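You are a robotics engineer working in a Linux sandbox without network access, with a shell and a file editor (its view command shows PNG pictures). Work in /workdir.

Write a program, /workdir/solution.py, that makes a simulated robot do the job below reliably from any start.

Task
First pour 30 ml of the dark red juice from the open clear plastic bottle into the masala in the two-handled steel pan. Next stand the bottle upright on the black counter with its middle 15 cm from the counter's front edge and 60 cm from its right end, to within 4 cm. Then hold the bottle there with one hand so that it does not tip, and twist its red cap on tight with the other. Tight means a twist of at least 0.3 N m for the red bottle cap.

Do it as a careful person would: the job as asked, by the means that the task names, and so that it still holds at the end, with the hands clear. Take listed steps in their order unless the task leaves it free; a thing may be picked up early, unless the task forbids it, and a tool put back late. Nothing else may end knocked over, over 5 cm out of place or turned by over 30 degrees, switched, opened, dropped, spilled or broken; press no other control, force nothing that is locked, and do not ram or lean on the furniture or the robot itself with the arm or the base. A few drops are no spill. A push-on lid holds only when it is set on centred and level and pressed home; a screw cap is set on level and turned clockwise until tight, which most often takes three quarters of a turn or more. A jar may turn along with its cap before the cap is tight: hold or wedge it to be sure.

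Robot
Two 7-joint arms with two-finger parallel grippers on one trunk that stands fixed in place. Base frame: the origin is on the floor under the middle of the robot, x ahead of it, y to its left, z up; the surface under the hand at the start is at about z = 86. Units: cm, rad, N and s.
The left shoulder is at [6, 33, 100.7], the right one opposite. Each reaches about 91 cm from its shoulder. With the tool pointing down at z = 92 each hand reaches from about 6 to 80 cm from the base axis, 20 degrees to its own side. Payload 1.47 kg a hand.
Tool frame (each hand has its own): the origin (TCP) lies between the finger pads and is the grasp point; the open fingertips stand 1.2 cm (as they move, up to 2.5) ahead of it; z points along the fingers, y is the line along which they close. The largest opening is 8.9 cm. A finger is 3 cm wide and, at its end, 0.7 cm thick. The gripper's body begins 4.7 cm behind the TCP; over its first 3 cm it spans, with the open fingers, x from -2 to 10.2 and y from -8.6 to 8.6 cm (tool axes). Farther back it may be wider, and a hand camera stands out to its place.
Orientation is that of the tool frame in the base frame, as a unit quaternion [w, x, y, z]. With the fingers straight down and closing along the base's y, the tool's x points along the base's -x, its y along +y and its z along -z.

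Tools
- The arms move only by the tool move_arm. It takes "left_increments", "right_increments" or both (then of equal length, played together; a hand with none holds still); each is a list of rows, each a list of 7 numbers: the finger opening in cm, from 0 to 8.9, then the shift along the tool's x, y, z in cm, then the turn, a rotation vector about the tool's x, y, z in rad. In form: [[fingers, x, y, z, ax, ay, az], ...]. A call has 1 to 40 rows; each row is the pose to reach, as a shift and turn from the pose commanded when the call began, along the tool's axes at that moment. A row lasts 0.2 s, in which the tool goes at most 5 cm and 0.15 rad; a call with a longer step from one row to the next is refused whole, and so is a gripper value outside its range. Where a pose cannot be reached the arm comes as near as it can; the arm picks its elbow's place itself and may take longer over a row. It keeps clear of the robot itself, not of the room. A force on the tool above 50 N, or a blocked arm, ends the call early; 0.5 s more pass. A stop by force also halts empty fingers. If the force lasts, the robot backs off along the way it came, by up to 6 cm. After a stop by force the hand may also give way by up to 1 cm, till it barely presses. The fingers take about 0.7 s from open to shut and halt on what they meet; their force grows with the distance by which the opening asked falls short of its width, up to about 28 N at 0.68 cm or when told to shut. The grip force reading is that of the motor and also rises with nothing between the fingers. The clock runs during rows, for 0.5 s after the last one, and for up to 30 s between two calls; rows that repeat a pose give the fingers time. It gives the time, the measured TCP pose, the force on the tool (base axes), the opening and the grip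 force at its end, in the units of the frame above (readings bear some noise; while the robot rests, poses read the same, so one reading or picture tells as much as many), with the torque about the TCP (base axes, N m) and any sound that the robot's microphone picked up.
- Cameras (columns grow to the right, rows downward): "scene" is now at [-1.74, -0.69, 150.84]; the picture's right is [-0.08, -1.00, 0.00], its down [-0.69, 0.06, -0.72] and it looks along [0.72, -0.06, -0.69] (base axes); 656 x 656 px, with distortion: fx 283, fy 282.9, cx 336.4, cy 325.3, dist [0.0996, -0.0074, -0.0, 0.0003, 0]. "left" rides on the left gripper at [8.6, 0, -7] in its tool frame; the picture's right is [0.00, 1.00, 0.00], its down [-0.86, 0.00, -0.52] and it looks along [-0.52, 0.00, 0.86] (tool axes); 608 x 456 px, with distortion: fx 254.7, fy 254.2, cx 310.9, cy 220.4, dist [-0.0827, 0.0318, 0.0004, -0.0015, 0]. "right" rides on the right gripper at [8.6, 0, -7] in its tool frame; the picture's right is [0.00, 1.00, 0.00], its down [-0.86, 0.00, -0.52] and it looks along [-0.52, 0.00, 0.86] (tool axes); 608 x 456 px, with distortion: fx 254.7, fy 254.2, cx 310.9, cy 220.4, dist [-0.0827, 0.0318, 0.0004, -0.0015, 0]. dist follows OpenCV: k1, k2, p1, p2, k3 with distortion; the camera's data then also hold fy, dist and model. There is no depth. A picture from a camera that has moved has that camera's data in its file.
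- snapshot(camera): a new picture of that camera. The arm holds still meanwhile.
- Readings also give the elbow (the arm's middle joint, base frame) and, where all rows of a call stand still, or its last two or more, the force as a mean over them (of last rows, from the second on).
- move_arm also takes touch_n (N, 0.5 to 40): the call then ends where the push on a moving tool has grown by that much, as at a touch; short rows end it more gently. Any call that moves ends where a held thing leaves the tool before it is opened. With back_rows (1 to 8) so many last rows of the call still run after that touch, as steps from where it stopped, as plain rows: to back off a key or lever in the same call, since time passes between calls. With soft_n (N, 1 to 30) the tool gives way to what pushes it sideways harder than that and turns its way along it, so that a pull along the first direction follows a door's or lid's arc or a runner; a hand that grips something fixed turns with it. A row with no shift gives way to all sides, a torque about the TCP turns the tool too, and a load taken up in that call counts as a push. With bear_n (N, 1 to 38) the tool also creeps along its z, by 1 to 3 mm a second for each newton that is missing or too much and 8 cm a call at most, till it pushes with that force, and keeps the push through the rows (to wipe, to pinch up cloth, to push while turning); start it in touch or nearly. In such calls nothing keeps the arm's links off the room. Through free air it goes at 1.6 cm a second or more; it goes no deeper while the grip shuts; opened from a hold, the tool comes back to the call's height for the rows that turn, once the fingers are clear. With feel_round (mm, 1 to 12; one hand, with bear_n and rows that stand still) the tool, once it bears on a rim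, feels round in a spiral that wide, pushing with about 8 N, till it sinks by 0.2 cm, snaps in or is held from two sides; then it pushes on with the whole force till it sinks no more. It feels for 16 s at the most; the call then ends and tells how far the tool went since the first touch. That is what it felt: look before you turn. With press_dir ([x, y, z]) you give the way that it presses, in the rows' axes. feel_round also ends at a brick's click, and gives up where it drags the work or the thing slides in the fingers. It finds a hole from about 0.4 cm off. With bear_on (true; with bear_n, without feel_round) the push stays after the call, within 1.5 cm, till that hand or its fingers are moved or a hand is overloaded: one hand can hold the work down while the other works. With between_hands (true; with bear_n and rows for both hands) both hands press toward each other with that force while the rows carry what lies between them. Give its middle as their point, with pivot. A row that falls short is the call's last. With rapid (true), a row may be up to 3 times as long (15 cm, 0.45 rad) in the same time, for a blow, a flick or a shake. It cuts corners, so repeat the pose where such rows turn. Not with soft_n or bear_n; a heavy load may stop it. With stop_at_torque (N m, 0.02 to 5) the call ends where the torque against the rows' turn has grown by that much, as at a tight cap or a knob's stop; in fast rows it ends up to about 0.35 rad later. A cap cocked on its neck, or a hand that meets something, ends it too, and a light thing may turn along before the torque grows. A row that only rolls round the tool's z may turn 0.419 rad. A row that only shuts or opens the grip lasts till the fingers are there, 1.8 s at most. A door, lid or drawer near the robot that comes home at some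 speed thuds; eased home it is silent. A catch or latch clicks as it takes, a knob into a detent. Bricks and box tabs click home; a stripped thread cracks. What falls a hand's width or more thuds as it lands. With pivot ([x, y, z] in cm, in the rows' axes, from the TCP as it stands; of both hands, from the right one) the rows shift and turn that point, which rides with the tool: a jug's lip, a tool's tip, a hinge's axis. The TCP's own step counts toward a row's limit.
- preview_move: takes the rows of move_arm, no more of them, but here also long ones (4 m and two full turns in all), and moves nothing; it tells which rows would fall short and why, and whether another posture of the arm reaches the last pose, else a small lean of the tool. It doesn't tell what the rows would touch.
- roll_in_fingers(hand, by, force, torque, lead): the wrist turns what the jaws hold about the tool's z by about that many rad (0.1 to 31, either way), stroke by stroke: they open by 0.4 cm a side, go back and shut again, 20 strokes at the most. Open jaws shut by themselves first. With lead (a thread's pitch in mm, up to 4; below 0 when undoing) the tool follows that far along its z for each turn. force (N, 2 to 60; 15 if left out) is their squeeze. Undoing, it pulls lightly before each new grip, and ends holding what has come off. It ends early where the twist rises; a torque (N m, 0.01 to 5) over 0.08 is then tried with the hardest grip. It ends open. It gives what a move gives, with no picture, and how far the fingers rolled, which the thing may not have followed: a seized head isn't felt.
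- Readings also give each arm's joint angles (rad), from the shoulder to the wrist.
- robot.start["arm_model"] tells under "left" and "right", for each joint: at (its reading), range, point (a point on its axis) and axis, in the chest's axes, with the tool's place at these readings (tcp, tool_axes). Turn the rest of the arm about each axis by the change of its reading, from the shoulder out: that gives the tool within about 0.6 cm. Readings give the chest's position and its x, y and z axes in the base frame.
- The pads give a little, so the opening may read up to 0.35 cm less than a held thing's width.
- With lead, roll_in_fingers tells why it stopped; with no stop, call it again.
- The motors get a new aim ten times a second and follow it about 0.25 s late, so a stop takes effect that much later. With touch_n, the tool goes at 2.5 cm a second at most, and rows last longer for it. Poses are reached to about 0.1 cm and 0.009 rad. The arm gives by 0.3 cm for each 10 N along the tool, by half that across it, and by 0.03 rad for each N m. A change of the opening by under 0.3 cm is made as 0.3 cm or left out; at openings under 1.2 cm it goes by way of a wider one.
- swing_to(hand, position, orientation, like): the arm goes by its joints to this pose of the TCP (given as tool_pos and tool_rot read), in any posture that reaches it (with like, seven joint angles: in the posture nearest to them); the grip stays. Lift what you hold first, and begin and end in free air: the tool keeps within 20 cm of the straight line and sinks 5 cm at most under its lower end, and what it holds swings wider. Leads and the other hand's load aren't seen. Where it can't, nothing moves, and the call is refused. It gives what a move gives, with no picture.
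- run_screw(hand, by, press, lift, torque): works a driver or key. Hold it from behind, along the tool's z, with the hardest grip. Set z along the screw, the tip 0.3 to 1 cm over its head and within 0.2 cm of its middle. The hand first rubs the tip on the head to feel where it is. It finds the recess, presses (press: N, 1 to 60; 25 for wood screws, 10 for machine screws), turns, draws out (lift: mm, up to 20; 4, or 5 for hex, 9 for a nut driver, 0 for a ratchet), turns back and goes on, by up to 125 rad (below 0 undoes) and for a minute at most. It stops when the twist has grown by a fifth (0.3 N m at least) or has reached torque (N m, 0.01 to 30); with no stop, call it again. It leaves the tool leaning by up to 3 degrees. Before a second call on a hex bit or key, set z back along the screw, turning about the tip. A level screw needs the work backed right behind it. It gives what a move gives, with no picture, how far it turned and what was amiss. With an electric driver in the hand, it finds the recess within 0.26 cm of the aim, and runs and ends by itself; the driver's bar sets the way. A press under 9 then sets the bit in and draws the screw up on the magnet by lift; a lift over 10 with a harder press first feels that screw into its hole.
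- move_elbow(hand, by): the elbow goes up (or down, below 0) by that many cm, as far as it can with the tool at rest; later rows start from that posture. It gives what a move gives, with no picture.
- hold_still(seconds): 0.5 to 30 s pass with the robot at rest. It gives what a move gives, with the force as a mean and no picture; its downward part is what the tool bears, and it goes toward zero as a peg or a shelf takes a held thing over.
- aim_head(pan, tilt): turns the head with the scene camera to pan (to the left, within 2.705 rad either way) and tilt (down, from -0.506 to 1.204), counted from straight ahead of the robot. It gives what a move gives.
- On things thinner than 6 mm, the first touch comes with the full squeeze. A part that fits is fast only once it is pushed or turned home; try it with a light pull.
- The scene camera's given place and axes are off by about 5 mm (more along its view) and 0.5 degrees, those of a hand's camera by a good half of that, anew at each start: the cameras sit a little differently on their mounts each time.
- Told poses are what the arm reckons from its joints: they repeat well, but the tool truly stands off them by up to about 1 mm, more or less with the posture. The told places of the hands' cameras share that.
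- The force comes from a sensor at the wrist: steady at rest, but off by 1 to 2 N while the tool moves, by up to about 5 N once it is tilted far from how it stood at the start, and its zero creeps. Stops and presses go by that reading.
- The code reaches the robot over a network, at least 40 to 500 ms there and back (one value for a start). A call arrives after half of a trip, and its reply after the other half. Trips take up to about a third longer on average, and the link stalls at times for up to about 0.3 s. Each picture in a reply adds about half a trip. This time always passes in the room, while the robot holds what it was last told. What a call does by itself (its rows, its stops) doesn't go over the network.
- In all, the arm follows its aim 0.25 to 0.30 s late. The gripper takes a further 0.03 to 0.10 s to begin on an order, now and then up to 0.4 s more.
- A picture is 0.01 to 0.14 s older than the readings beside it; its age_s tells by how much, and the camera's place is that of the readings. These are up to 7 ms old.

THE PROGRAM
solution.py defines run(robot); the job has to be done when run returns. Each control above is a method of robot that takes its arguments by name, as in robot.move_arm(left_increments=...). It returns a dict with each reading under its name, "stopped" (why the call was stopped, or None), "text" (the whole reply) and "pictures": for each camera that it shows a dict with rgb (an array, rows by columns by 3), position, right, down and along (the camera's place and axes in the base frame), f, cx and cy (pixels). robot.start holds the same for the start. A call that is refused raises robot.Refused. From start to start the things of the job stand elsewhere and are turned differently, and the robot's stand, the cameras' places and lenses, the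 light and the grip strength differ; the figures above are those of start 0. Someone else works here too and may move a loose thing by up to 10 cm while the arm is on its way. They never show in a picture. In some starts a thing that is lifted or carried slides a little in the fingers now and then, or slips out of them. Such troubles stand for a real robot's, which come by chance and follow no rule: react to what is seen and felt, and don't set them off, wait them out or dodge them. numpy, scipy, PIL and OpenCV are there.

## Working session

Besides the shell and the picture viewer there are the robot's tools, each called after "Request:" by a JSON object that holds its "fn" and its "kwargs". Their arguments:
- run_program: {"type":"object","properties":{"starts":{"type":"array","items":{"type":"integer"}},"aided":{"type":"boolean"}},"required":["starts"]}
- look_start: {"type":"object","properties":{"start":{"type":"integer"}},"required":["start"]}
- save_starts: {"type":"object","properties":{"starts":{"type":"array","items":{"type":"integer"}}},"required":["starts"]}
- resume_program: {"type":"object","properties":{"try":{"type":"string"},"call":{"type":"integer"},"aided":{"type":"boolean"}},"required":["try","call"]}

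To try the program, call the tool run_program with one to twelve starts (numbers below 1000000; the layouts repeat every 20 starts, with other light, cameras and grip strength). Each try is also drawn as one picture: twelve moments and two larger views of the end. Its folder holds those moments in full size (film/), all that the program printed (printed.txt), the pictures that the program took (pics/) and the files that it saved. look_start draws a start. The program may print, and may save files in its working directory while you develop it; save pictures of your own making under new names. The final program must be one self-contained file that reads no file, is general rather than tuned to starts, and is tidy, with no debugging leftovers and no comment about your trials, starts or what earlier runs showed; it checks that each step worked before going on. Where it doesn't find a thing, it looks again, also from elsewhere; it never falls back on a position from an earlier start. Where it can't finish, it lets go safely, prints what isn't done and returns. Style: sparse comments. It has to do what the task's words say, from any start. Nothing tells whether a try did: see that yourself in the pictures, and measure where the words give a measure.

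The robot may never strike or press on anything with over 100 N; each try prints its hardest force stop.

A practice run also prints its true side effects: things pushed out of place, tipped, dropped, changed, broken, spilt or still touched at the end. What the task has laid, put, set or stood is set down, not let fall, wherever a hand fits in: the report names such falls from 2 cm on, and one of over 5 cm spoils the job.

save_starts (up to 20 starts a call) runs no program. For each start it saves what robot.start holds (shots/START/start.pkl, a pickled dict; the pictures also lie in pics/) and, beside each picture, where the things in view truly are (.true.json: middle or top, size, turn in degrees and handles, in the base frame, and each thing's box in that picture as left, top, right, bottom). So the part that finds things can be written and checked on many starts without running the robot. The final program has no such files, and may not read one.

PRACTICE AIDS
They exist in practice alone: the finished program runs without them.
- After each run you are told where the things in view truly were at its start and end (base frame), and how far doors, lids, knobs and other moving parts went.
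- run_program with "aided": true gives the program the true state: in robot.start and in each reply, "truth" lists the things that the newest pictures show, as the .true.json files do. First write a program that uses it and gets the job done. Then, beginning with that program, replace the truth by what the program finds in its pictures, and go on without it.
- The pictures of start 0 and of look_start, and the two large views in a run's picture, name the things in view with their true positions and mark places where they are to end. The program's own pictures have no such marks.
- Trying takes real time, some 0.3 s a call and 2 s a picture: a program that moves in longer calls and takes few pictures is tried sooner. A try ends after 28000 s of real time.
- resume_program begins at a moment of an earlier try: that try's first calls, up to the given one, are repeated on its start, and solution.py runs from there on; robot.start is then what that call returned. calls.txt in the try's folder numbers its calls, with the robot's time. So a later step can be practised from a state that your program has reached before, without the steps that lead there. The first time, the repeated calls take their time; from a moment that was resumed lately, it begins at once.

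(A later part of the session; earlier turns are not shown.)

View /tmp/m0.png

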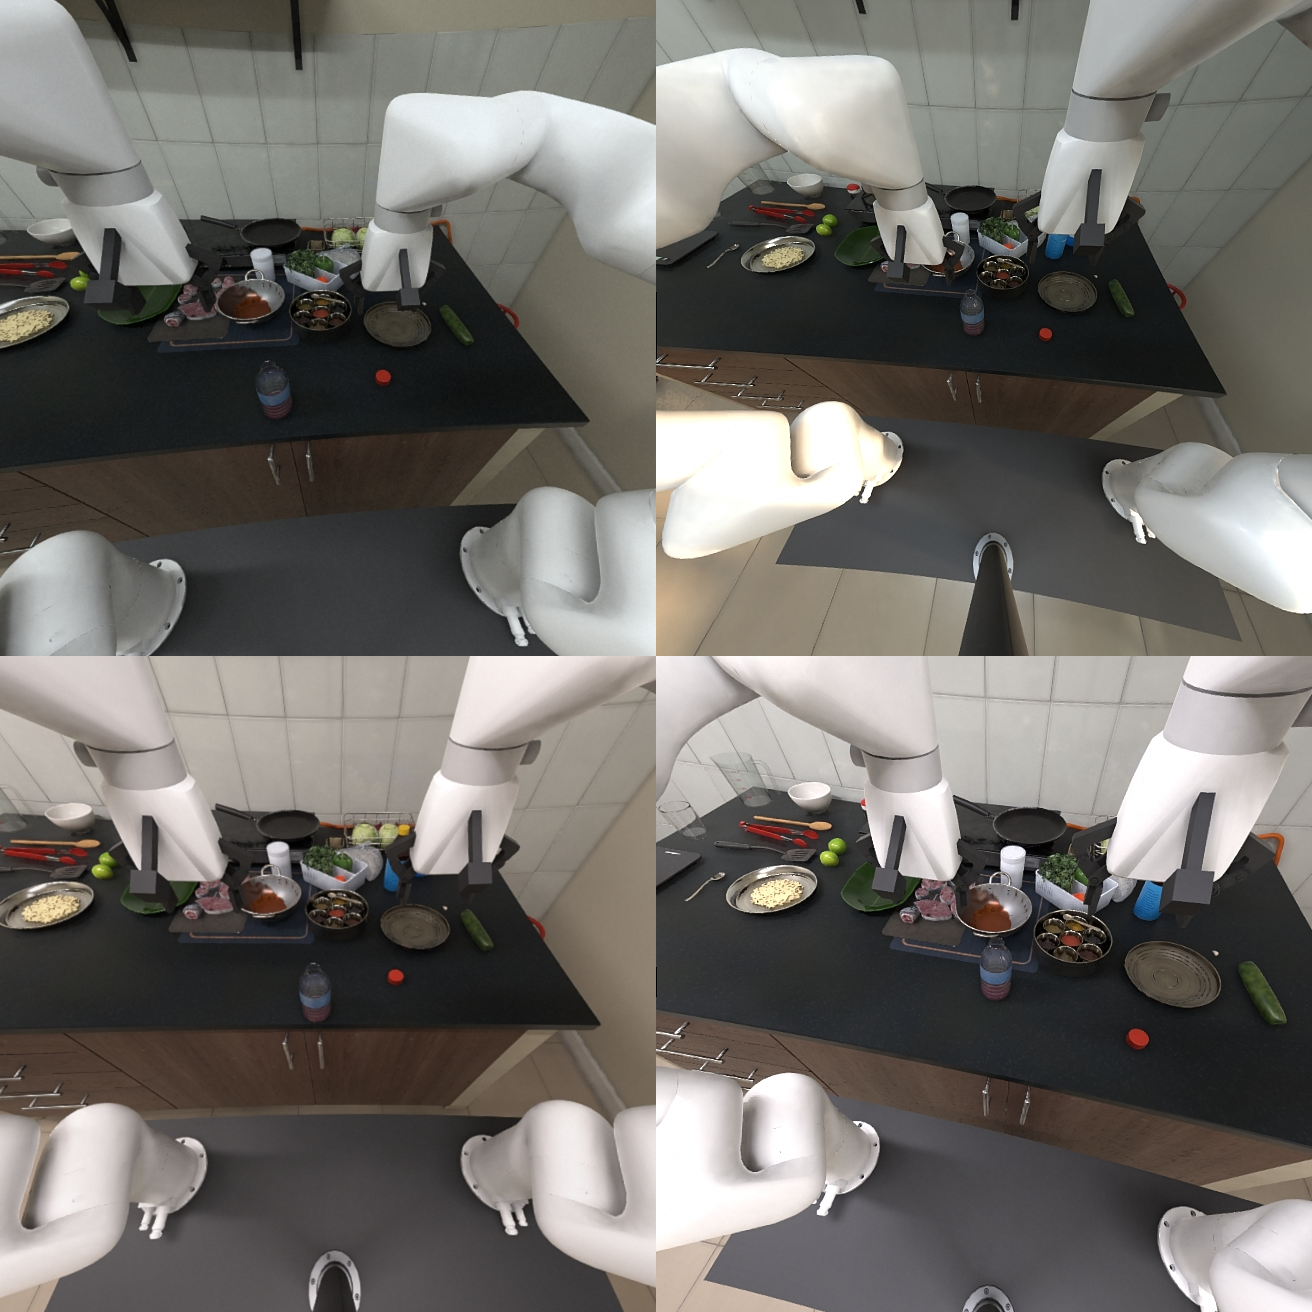

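View /tmp/m4.png

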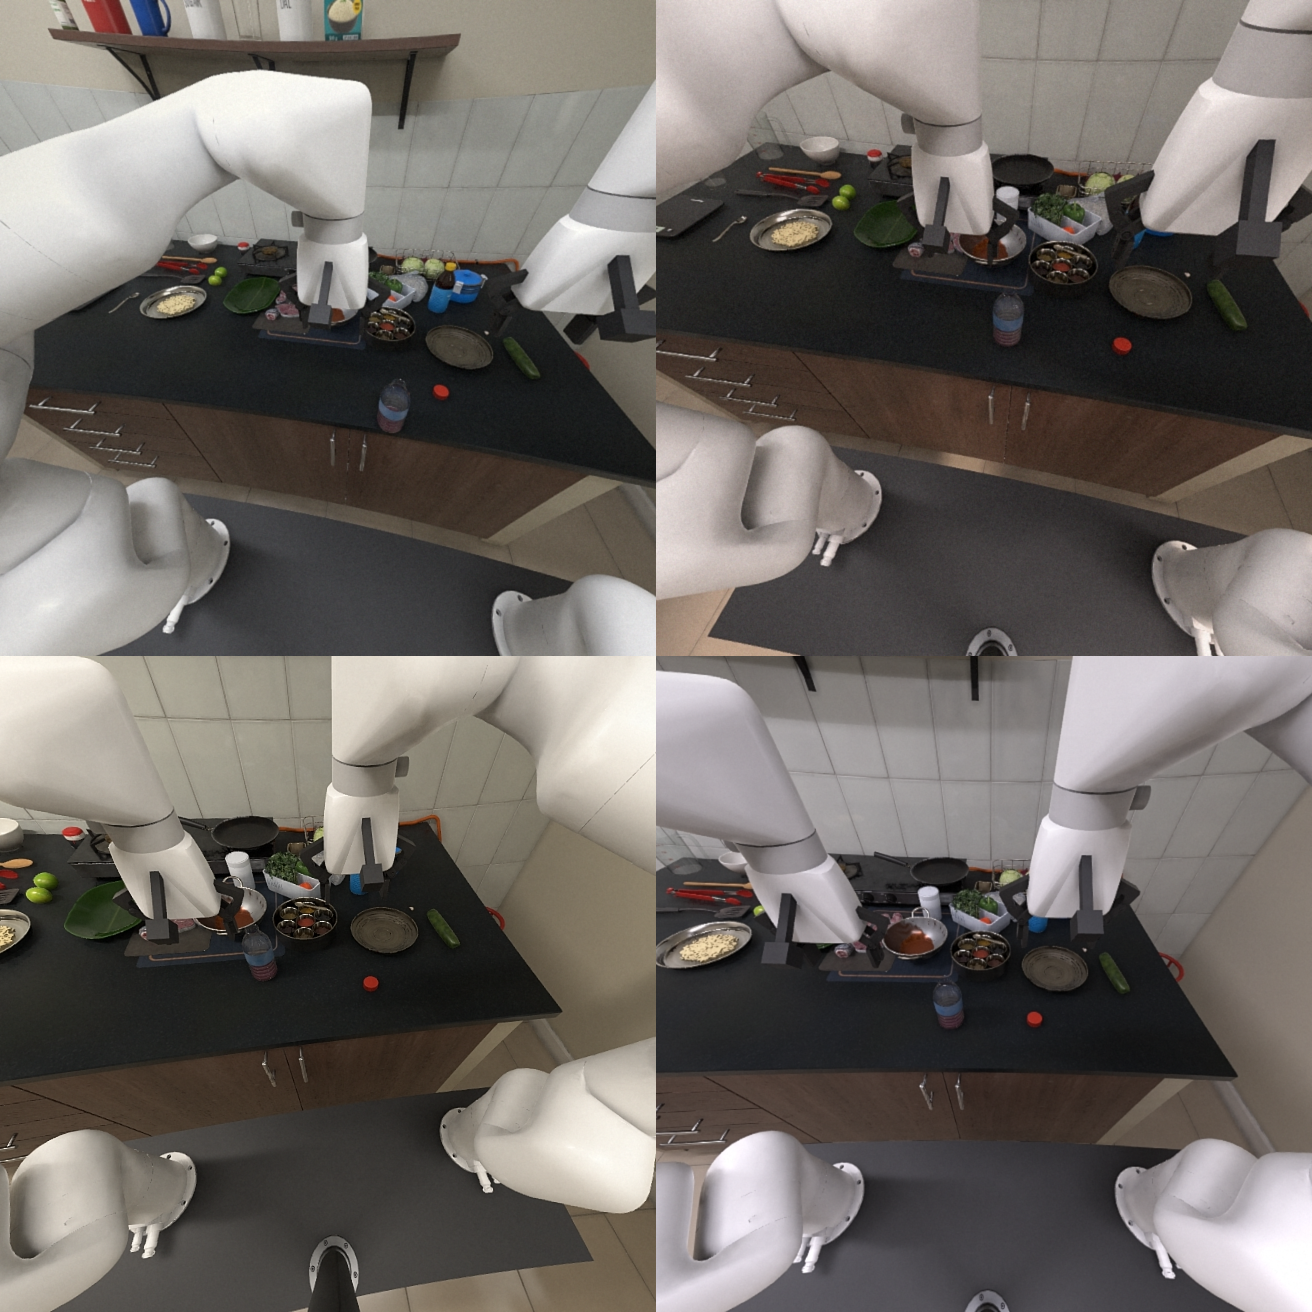

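View /tmp/m12.png

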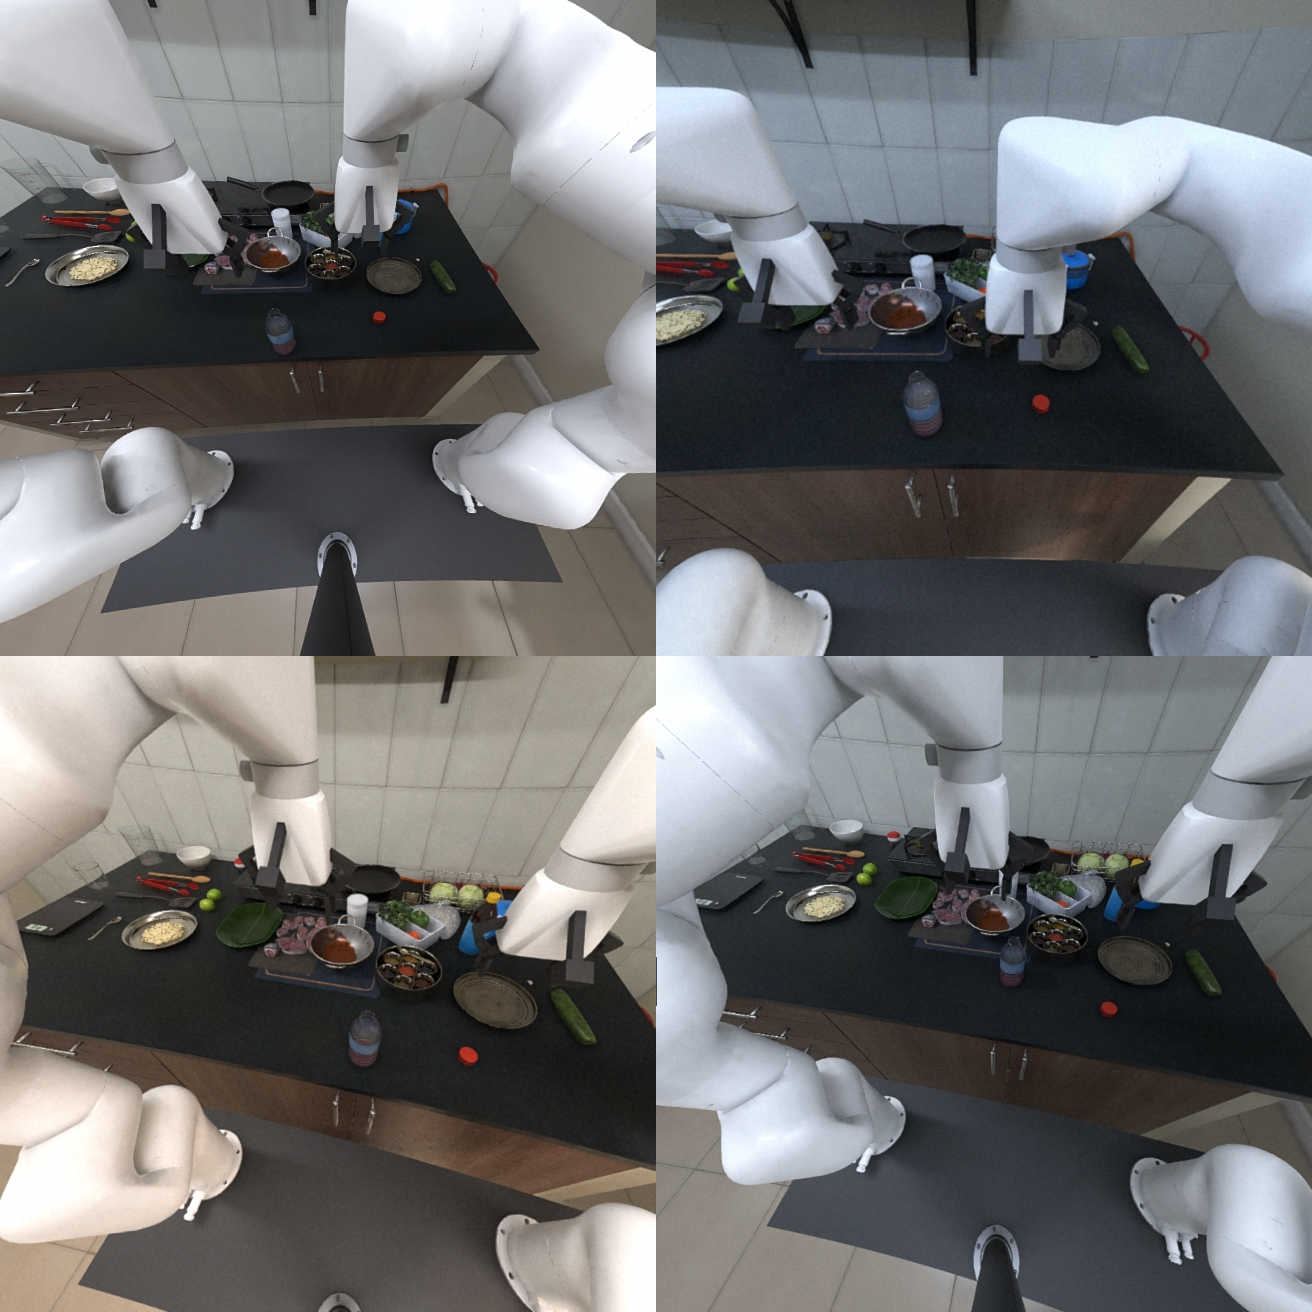

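```bash
mkdir -p /workdir/dev; cd /workdir/dev; cat > lib0.py <<'E'
import numpy as np, cv2, pickle
from scipy.spatial.transform import Rotation as Rot

def quat_mat(q):
    return Rot.from_quat([q[1], q[2], q[3], q[0]]).as_matrix()
def mat_quat(R):
    x, y, z, w = Rot.from_matrix(R).as_quat()
    return [float(w), float(x), float(y), float(z)]
def frame(heading, pitch):
    """tool z along heading, pitched down by pitch; tool x up/forward"""
    h = np.array([np.cos(heading), np.sin(heading), 0.]); up = np.array([0, 0, 1.])
    z = h*np.cos(pitch) - up*np.sin(pitch)
    x = h*np.sin(pitch) + up*np.cos(pitch)
    return np.column_stack([x, np.cross(z, x), z])
D = np.radians
class Bot:
    def __init__(s, robot):
        s.r = robot; s.last = robot.start
        s.grip = {h: min(8.9, s.last[h+'_gripper_width']+0.02) for h in ('left', 'right')}
    def pose(s, h):
        return np.array(s.last[h+'_tool_pos'], float), quat_mat(s.last[h+'_tool_rot'])
    def call(s, name, **kw):
        out = getattr(s.r, name)(**kw)
        if 'left_tool_pos' in out: s.last = out
        if out.get('stopped'): print('STOPPED', name, out['stopped'])
        return out
    def rows(s, h, way, v=4.0, w=0.12, grip=None):
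        p0, R0 = s.pose(h); g = s.grip[h] if grip is None else grip
        s.grip[h] = g
        rows = []; pa, Ra = p0, R0
        for pb, Rb in way:
            pb = np.array(pb, float)
            rv = Rot.from_matrix(Ra.T@Rb).as_rotvec()
            n = max(1, int(np.ceil(max(np.linalg.norm(pb-pa)/v, np.linalg.norm(rv)/w))))
            for i in range(1, n+1):
                p = pa+(pb-pa)*i/n; R = Ra@Rot.from_rotvec(rv*i/n).as_matrix()
                rows.append([float(g), *map(float, R0.T@(p-p0)), *map(float, Rot.from_matrix(R0.T@R).as_rotvec())])
            pa, Ra = pb, Rb
        return rows
    def go(s, h, p, R=None, v=4.0, w=0.12, grip=None, **kw):
        R = s.pose(h)[1] if R is None else R
        while True:
            rows = s.rows(h, [(p, R)], v, w, grip)
            out = s.call('move_arm', **{h+'_increments': rows[:40]}, **kw)
            if len(rows) <= 40 or out['stopped']: break
        q, Q = s.pose(h)
        print(h, 't', s.last['time'], 'at', q, 'err', np.round(np.linalg.norm(q-p), 2), np.round(Rot.from_matrix(Q.T@R).magnitude(), 3), 'J', s.last[h+'_joint angles'], 'elb', s.last[h+'_elbow'], 'F', s.last[h+'_ft_force'], list(out['pictures']))
        return out
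    def fingers(s, h, g, n=1):
        s.grip[h] = g
        out = s.call('move_arm', **{h+'_increments': [[g, 0, 0, 0, 0, 0, 0]]*n})
        print(h, 'fingers', out[h+'_gripper_width'], out[h+'_gripper_force'], out[h+'_ft_force'])
        return out
    def snap(s, c):
        return s.call('snapshot', camera=c)['pictures'][c]
def truth(out, name):
    for t in out['truth']:
        if t['name'] == name: return t
E
cat > e1.py <<'E'
def run(robot):
    b = Bot(robot)
    print(robot.start['truth'])
    for i in range(6):
        o = b.call('hold_still', seconds=3)
        print(o['time'], o['left_ft_force'], o['left_torque'], o['right_ft_force'], o['right_torque'])
    print(o['text'])
    B = np.array(truth(robot.start, 'clear bottle')['centre'])
    o = b.go('right', [37, -25, 118], frame(D(90), D(90)))
    print(o['text'])
    b.go('left', [40, 35, 118], frame(D(-90), D(90)))
    o = b.snap('scene')
    R = frame(D(-75), D(20))
    h = np.array([np.cos(D(-75)), np.sin(D(-75)), 0])
    b.go('left', B - 16*h + [0, 0, 10], R)
    b.go('left', B - 14*h + [0, 0, 0], R)
    b.snap('left')
    b.snap('scene')
    R2 = frame(D(75), D(10))
    h2 = np.array([np.cos(D(75)), np.sin(D(75)), 0])
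    b.go('right', B - 20*h2 + [0, 0, 10], R2)
    b.go('right', B - 12*h2 + [0, 0, 0], R2)
    b.snap('right')
    b.go('left', B - 7*h + [0, 0, -1], R)
    b.go('left', B + [0, 0, -1], R, v=2)
    b.fingers('left', 0, 3)
    b.snap('left'); b.snap('right')
    for i in range(3):
        o = b.call('hold_still', seconds=3)
        print(o['time'], o['left_ft_force'], o['left_torque'])
    b.go('left', B + [0, 0, 5], R, v=1)
    for i in range(12):
        o = b.call('hold_still', seconds=3)
        print(o['time'], o['left_ft_force'], o['left_torque'], o['right_ft_force'])
    b.snap('left'); b.snap('right')
    o = b.call('snapshot', camera='scene')
    print(o['text'], o['truth'])
E
cat lib0.py e1.py > ../solution.py
```

```text
(no output)
```

Request:
{"fn": "run_program", "kwargs": {"starts": [0], "aided": true}}

```text
start 0: the program ran to its end; ended at 113 s after 40 calls; force stops 0; side effects: kokum bottle is still touched; picture: runs/002_start0/film.png
truly, at the start (base frame, cm): clear bottle middle [36.8, 10.9, 94.1], turned -131.0 degrees; kadai pan middle [72.4, 21.0, 90.8], turned -90.0 degrees; granite counter top [43.0, 20.0, 86.0], turned -90.0 degrees; red bottle cap middle [43.0, -17.0, 86.9], turned -90.0 degrees; cumin cup middle [61.3, 0.0, 88.5], turned -90.0 degrees; garam masala cup middle [63.5, -5.8, 88.5], turned -90.0 degrees; spice box lid middle [62.6, -25.1, 87.4], turned -90.0 degrees; chilli cup middle [67.4, -0.9, 88.5], turned -90.0 degrees; round spice box middle [67.4, -0.9, 89.0], turned -90.0 degrees; mustard cup middle [65.2, 4.9, 88.5], turned -90.0 degrees; black pepper cup middle [69.6, -6.7, 88.4], turned -90.0 degrees
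truly, at the end (base frame, cm): clear bottle middle [36.9, 10.6, 99.9], turned -131.0 degrees; kadai pan middle [72.4, 21.0, 90.8], turned -90.0 degrees; red bottle cap middle [43.0, -17.0, 86.9], turned -90.0 degrees; cumin cup middle [61.3, 0.0, 88.5], turned -90.0 degrees; garam masala cup middle [63.5, -5.8, 88.5], turned -90.0 degrees; mustard cup middle [65.2, 4.9, 88.5], turned -90.0 degrees; chilli cup middle [67.4, -0.9, 88.5], turned -90.0 degrees; round spice box middle [67.4, -0.9, 89.0], turned -90.0 degrees; coriander cup middle [71.3, 3.9, 88.5], turned -90.0 degrees; black pepper cup middle [69.6, -6.7, 88.4], turned -90.0 degrees; spice box lid middle [62.6, -25.1, 87.4], turned -90.0 degrees; spice spoon middle [73.7, -3.1, 90.7], turned -110.0 degrees; turmeric cup middle [73.5, -1.9, 88.5], turned -90.0 degrees
.3, -0.7] []
67.8 [0.4, -0.2, -0.9] [0.01, 0.02, -0.05] [0.3, 0.4, -0.3]
71.7 [0.3, -0.2, -0.7] [0.03, 0.02, -0.03] [0.5, 0.4, -0.2]
75.6 [0.2, -0.4, -0.9] [0.01, 0.01, -0.02] [0.4, 0.6, -0.1]
79.5 [0.3, -0.3, -0.7] [0.03, 0.02, -0.04] [0.2, 0.6, -0.4]
83.3 [0.3, -0.2, -0.8] [0.02, 0.02, -0.03] [0.4, 0.4, -0.3]
87.3 [0.4, -0.1, -0.7] [0.02, 0.03, -0.06] [0.2, 0.4, -0.3]
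91.2 [0.6, -0.3, -0.6] [0.03, 0.04, -0.07] [0.4, 0.5, -0.2]
95.1 [0.5, -0.2, -0.5] [0.05, 0.04, -0.07] [0.4, 0.5, -0.3]
98.9 [0.3, -0.1, -0.8] [0.01, 0.02, -0.04] [0.3, 0.4, -0.3]
102.8 [0.3, -0.1, -0.7] [0.02, 0.02, -0.04] [0.3, 0.3, -0.3]
106.7 [0.4, -0.2, -0.5] [0.06, 0.03, -0.04] [0.2, 0.4, -0.4]
110.8 [0.4, -0.2, -0.6] [0.04, 0.03, -0.05] [0.3, 0.2, -0.3]
taken [{'name': 'clear bottle', 'centre': [36.9, 10.6, 99.9], 'size': [7.2, 7.2, 16.3], 'yaw': -131.0, 'tilt': 0, 'foot_top_z': [91.8, 108.1]}, {'name': 'kadai pan', 'centre': [72.4, 21.0, 90.8], 'size': [20.7, 28.2, 9.3], 'yaw': -90.0, 'tilt': 0, 'foot_top_z': [86.1, 95.5]}, {'name': 'red bottle cap', 'centre': [43.0, -17.0, 86.9], 'size': [4.0, 4.0, 1.8], 'yaw': -90.0, 'tilt': 0, 'foot_top_z': [86.0, 87.8]}, {'name': 'cumin cup', 'centre': [61.3, 0.0, 88.5], 'size': [6.0, 6.0, 4.0], 'yaw': -90.0, 'tilt': 1, 'foot_top_z': [86.5, 90.5]}, {'name': 'garam masala cup', 'centre': [63.5, -5.8, 88.5], 'size': [6.0, 6.0, 4.0], 'yaw': -90.0, 'tilt': 1, 'foot_top_z': [86.4, 90.5]}, {'name': 'mustard cup', 'centre': [65.2, 4.9, 88.5], 'size': [6.0, 6.0, 4.0], 'yaw': -90.0, 'tilt': 1, 'foot_top_z': [86.5, 90.6]}, {'name': 'chilli cup', 'centre': [67.4, -0.9, 88.5], 'size': [6.0, 6.0, 4.0], 'yaw': -90.0, 'tilt': 1, 'foot_top_z': [86.5, 90.5]}, {'name': 'round spice box', 'centre': [67.4, -0.9, 89.0], 'size': [19.6, 19.6, 5.8], 'yaw': -90.0, 'tilt': 1, 'foot_top_z': [86.0, 92.0]}, {'name': 'coriander cup', 'centre': [71.3, 3.9, 88.5], 'size': [6.0, 6.0, 4.0], 'yaw': -90.0, 'tilt': 1, 'foot_top_z': [86.5, 90.6]}, {'name': 'black pepper cup', 'centre': [69.6, -6.7, 88.4], 'size': [6.0, 6.0, 4.0], 'yaw': -90.0, 'tilt': 1, 'foot_top_z': [86.4, 90.5]}, {'name': 'spice box lid', 'centre': [62.6, -25.1, 87.4], 'size': [20.6, 20.6, 2.7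], 'yaw': -90.0, 'tilt': 0, 'foot_top_z': [86.0, 88.7]}, {'name': 'spice spoon', 'centre': [73.7, -3.1, 90.7], 'size': [10.8, 2.2, 0.7], 'yaw': -110.0, 'tilt': 2, 'foot_top_z': [90.2, 91.2]}, {'name': 'turmeric cup', 'centre': [73.5, -1.9, 88.5], 'size': [6.0, 6.0, 4.0], 'yaw': -90.0, 'tilt': 1, 'foot_top_z': [86.4, 90.5]}]
```

```bash
cd /workdir/runs/002_start0; ls . pics film; cut -c1-330 printed.txt | head -70
```

```text
.:
calls.txt
film
film.png
pics
printed.txt
solution.py

film:
00_0s.png
01_15s.png
02_23s.png
03_31s.png
04_37s.png
05_48s.png
06_53s.png
07_68s.png
08_83s.png
09_99s.png
10_107s.png
11_113s.png

pics:
000_left.json
000_left.png
000_right.json
000_right.png
000_scene.json
000_scene.png
013_scene.json
013_scene.png
016_left.json
016_left.png
018_scene.json
018_scene.png
022_right.json
022_right.png
027_left.json
027_left.png
028_right.json
028_right.png
053_left.json
053_left.png
054_right.json
054_right.png
055_scene.json
055_scene.png
[{'name': 'clear bottle', 'centre': [36.8, 10.9, 94.1], 'size': [7.2, 7.2, 16.3], 'yaw': -131.0, 'tilt': 0, 'foot_top_z': [86.0, 102.3]}, {'name': 'kadai pan', 'centre': [72.4, 21.0, 90.8], 'size': [20.7, 28.2, 9.3], 'yaw': -90.0, 'tilt': 0, 'foot_top_z': [86.1, 95.5]}, {'name': 'granite counter', 'top': [43.0, 20.0, 86.0], 'siz
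3.8 [0.1, 0.0, 0.0] [0.0, 0.02, 0.0] [0.1, -0.2, -0.1] [0.02, 0.01, 0.0]
7.7 [0.0, 0.2, -0.2] [-0.02, 0.01, 0.0] [0.0, 0.0, 0.0] [-0.01, 0.01, 0.0]
11.6 [0.1, 0.0, -0.1] [0.0, 0.01, 0.0] [-0.1, -0.1, -0.1] [0.01, 0.0, -0.01]
15.5 [-0.1, -0.1, 0.0] [0.01, -0.01, 0.0] [-0.2, -0.1, -0.1] [0.02, -0.03, 0.0]
19.4 [0.0, 0.0, -0.2] [0.0, 0.01, 0.0] [0.0, -0.2, 0.0] [0.03, 0.0, 0.0]
23.4 [-0.1, 0.0, -0.1] [0.0, -0.01, 0.0] [-0.1, -0.2, -0.1] [0.03, -0.01, 0.0]
time: 23.4
left_tool_pos: [33.14, 20.79, 123.63]
left_tool_rot: [0.001, 0.0, 1.0, 0.001]
left_ft_force: [-0.1, 0.0, -0.1]
left_mean force: [-0.01, -0.01, -0.12]
left_torque: [0.0, -0.01, 0.0]
left_gripper_width: 8.88
left_gripper_force: 0.0
left_joint angles: [0.969, -0.471, -0.326, 1.655, -0.159, 1.932, -2.522]
left_elbow: [2.42, 41.21, 129.11]
right_tool_pos: [37.05, -12.71, 118.35]
right_tool_rot: [0.0, 0.001, 1.0, 0.0]
right_ft_force: [-0.1, -0.2, -0.1]
right_mean force: [-0.11, -0.21, -0.08]
right_torque: [0.03, -0.01, 0.0]
right_gripper_width: 8.88
right_gripper_force: 0.1
right_joint angles: [0.991, -0.307, -0.316, 1.709, -0.094, 1.724, -2.466]
right_elbow: [5.11, -37.31, 130.1]
chest position: [0.01, -0.01, 100.69]
chest axes: [[1.0, 0.0, 0.0], [0.0, 1.0, 0.0], [0.0, 0.0, 1.0]]
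head pan, tilt: [-0.08, 0.763]
right t 27.2 at [ 36.94 -24.99 117.93] err 0.09 0.004 J [0.595, -0.475, -0.225, 1.861, -0.105, 1.74, -1.197] elb [-0.72, -38.89, 129.09] F [-0.1, 0.0, -0.3] []
time: 27.2
left_tool_pos: [33.14, 20.78, 123.64]
left_tool_rot: [0.001, 0.0, 1.0, 0.001]
left_ft_force: [0.1, -0.1, -0.2]
left_torque: [0.01, 0.02, -0.01]
left_gripper_width: 8.88
left_gripper_force: 0.1
left_joint angles: [0.969, -0.471, -0.326, 1.655, -0.159, 1.932, -2.522]
left_elbow: [2.42, 41.21, 129.11]
right_tool_pos: [36.94, -24.99, 117.93]
right_tool_rot: [0.001, 0.706, 0.708, 0.001]
right_ft_force: [-0.1, 0.0, -0.3]
right_torque: [0.0, -0.01, 0.01]
right_gripper_width: 8.88
right_gripper_force: 0.0
right_joint angles: [0.595, -0.475, -0.225, 1.861, -0.105, 1.74, -1.197]
right_elbow: [-0.72, -38.89, 129.09]
right joints allow a turn about the tool's z of: [5.76, -3.142]
chest position: [0.01, -0.01, 100.69]
chest axes: [[1.0, 0.0, 0.0], [0.0, 1.0, 0.0], [0.0, 0.0, 1.0]]
head pan, tilt: [-0.08, 0.763]
left t 30.9 at [ 40.03  35.05 117.98] err 0.06 0.004 J [0.506, -0.428, -0.394, 1.798, -0.161, 1.744, -1.454] elb [0.2, 38.5, 129.41] F [-0.1, 0.0, 0.1] []
left t 34.6 at [ 32.67  26.37 104.1 ] err 0.02 0.007 J [0.391, -1.121, -0.885, 2.84, 0.501, 1.107, -1.689] elb [-15.51, 46.3, 116.42] F [0.3, -0.4, 0.2] []
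left t 36.3 at [33.11 24.41 93.99] err 0.13 0.006 J [0.527, -0.967, -1.138, 2.976, 0.497, 0.871, -1.972] elb [-11.41, 48.59, 119.1] F [0.4, -0.6, 0.3] []
right t 40.7 at [ 31.7   -8.46 104.09] err 0.09 0.004 J [1.246, -1.297, -0.757, 3.058, 1.103, 0.127, -1.869] elb [0.71, -59.91, 112.3] F [1.0, 0.2, -0.7] []
STOPPED move_arm stopped in row 4 (right hand): the arm was blocked (forearm on something outside); the commanded pose is now the measured one
right t 42.6 at [33.68 -1.38 94.95] err 1.09 0.009 J [2.021, -1.747, -1.447, 2.971, 0.682, -0.651, -2.173] elb [23.31, -56.79, 96.2] F [0.8, 0.3, -0.4] []
left t 44.6 at [34.98 17.62 93.14] err 0.06 0.003 J [0.908, -0.988, -1.141, 3.012, 0.717, 0.517, -2.019] elb [-4.59, 54.3, 118.59] F [0.4, -0.4, 0.2] []
left t 46.3 at [36.85 10.88 93.11] err 0.05 0.002 J [1.424, -1.105, -1.232, 2.948, 0.927, 0.089, -2.105] elb [7.19, 58.79, 115.39] F [0.6, -0.3, 0.0] []
left fingers 5.99 24.8 [-1.0, 0.7, 4.0]
53.4 [0.6, -0.4, 2.9] [0.04, 0.07, -0.04]
57.3 [0.6, -0.3, 3.0] [0.05, 0.07, -0.05]
61.2 [0.5, -0.3, 3.0] [0.03, 0.07, -0.05]
left t 63.9 at [36.8  10.84 99.  ] err 0.12 0.004 J [1.227, -1.026, -0.937, 2.93, 0.901, 0.255, -1.855] elb [2.11, 56.49, 118.49] F [0.5, -0.3, -0.7] []
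67.8 [0.4, -0.2, -0.9] [0.01, 0.02, -0.05] [0.3, 0.4, -0.3]
71.7 [0.3, -0.2, -0.7] [0.03, 0.02, -0.03] [0.5, 0.4, -0.2]
75.6 [0.2, -0.4, -0.9] [0.01, 0.01, -0.02] [0.4, 0.6, -0.1]
79.5 [0.3, -0.3, -0.7] [0.03, 0.02, -0.04] [0.2, 0.6, -0.4]
83.3 [0.3, -0.2, -0.8] [0.02, 0.02, -0.03] [0.4, 0.4, -0.3]
87.3 [0.4, -0.1, -0.7] [0.02, 0.03, -0.06] [0.2, 0.4, -0.3]
```

View /workdir/runs/002_start0/film.png

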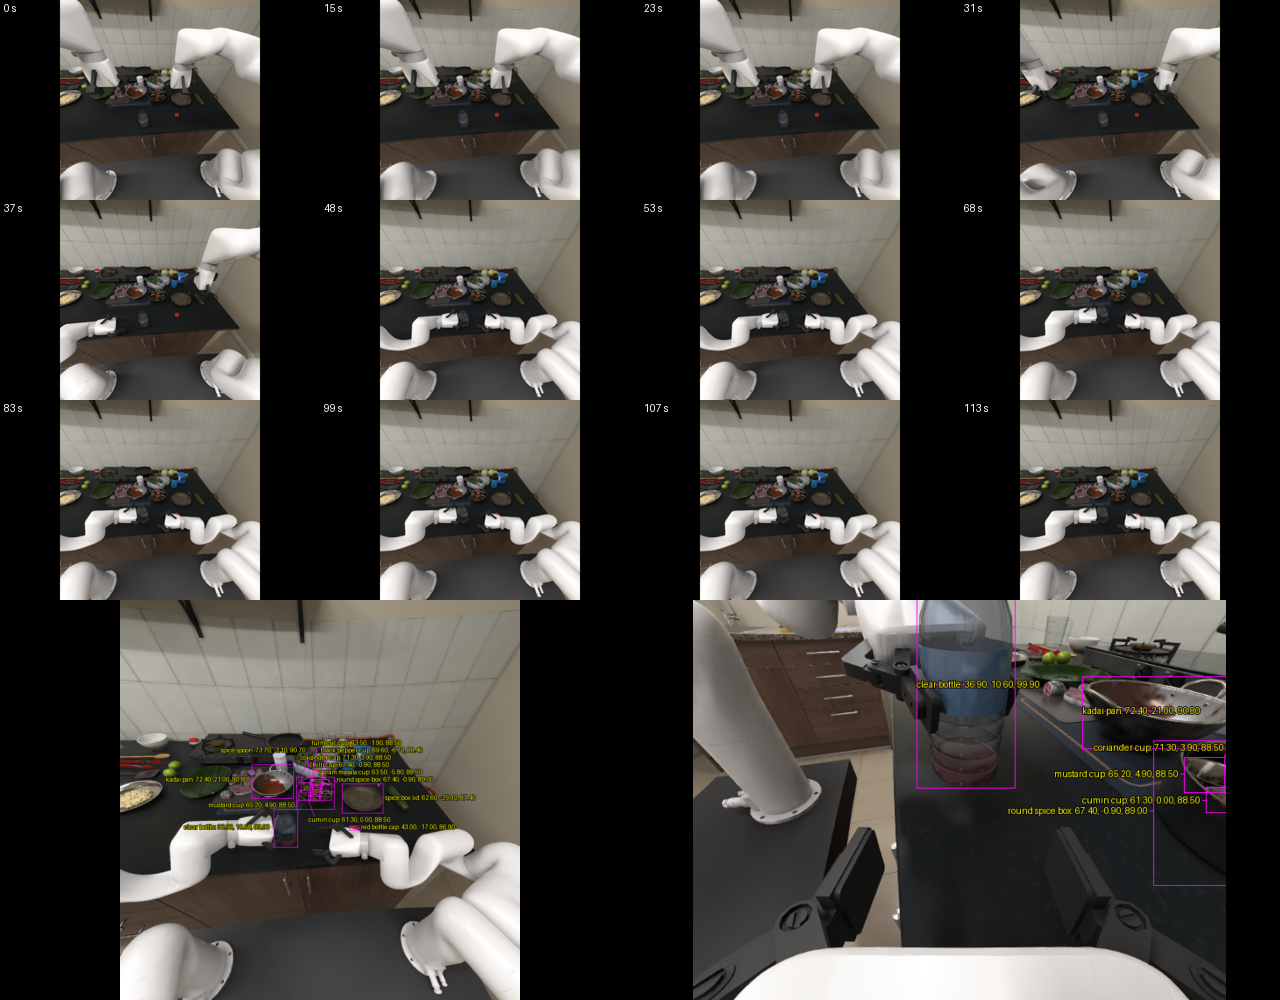

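```bash
cd /workdir/runs/002_start0; cat > /workdir/dev/mont.py <<'E'
import sys
from PIL import Image
out, cols, scale = sys.argv[1], int(sys.argv[2]), float(sys.argv[3])
ims=[Image.open(f).convert('RGB') for f in sys.argv[4:]]
ims=[i.resize((int(i.width*scale),int(i.height*scale)),Image.LANCZOS) for i in ims]
w=max(i.width for i in ims);h=max(i.height for i in ims)
W=Image.new('RGB',(w*cols,h*((len(ims)+cols-1)//cols)))
for k,i in enumerate(ims): W.paste(i,((k%cols)*w,(k//cols)*h))
W.save(out)
E
python3 /workdir/dev/mont.py /tmp/a.png 2 1 pics/016_left.png pics/022_right.png pics/027_left.png pics/028_right.png pics/053_left.png pics/054_right.png; tail -5 calls.txt
```

```text
36 106.7 s hold_still
37 110.8 s hold_still
38 111.2 s snapshot
39 111.9 s snapshot
40 112.5 s snapshot
```

View /tmp/a.png

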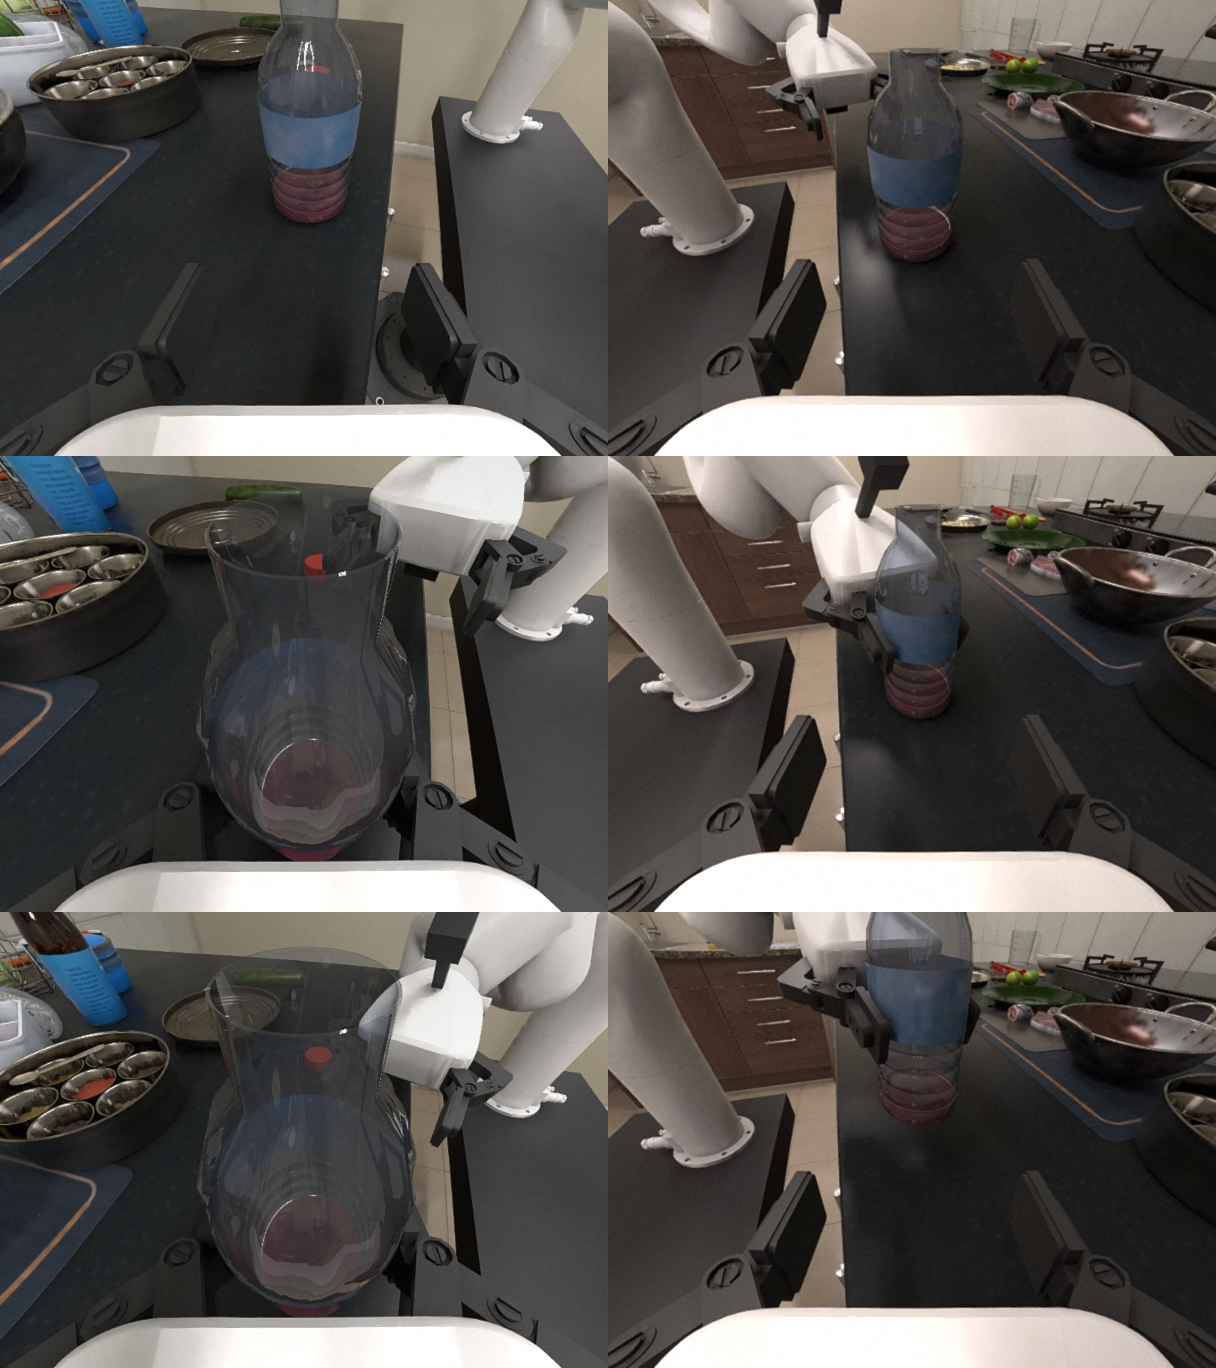

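```bash
cd /workdir/dev; cat > cam.py <<'E'
import numpy as np, cv2, json
from PIL import Image
def load(path):
    path=path[:-4] if path.endswith('.png') else path
    d=json.load(open(path+'.json'))
    for k in ('position','right','down','along','dist'): d[k]=np.array(d[k],float)
    d['rgb']=np.array(Image.open(path+'.png').convert('RGB'))
    return d
def project(pic,P):
    P=np.asarray(P,float); d=P-pic['position']
    z=d@pic['along']; x=d@pic['right']/z; y=d@pic['down']/z
    k1,k2,p1,p2,k3=pic['dist']; r2=x*x+y*y; f=1+r2*(k1+r2*(k2+r2*k3))
    xd=x*f+2*p1*x*y+p2*(r2+2*x*x); yd=y*f+p1*(r2+2*y*y)+2*p2*x*y
    return np.stack([pic['f']*xd+pic['cx'],pic['fy']*yd+pic['cy']],-1)
def ortho(pic,origin,u,v,ur,vr,res):
    U,V=np.meshgrid(np.arange(ur[0],ur[1],res),np.arange(vr[0],vr[1],res if vr[1]>vr[0] else -res))
    P=np.array(origin)+U[...,None]*np.array(u)+V[...,None]*np.array(v)
    uv=project(pic,P).astype(np.float32)
    return cv2.remap(pic['rgb'],uv[...,0],uv[...,1],cv2.INTER_CUBIC)
E
python3 - <<'E'
from cam import *
out=[]
for f,B in [('016_left',[36.8,10.9,86]),('022_right',[36.8,10.9,86]),('054_right',[36.9,10.6,91.8])]:
    p=load('../runs/002_start0/pics/'+f)
    B=np.array(B); d=B-p['position']; print(p['position'],d); d[2]=0; d/=np.linalg.norm(d)
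    u=np.array([d[1],-d[0],0])
    im=ortho(p,B,u,[0,0,1],(-5,5),(18,-3),0.025)
    im=(255*(im/255.)**0.6).astype(np.uint8)
    for z in range(0,18):
        y=int((18-z)/0.025); cv2.line(im,(0,y),(15,y),(255,255,0),1); cv2.putText(im,str(z),(16,y+4),0,0.4,(255,255,0))
    for x in range(-4,5):
        X=int((x+5)/0.025); 
        for y in range(0,840,40): cv2.circle(im,(X,y),1,(0,255,0),-1)
    out.append(im)
Image.fromarray(np.hstack(out)).save('/tmp/a.png')
E
```

```text
[ 32.24  27.94 104.51] [  4.56 -17.04 -18.51]
[ 32.27  -6.65 104.61] [  4.53  17.55 -18.61]
[ 32.25  -6.63 104.62] [  4.65  17.23 -12.82]
```

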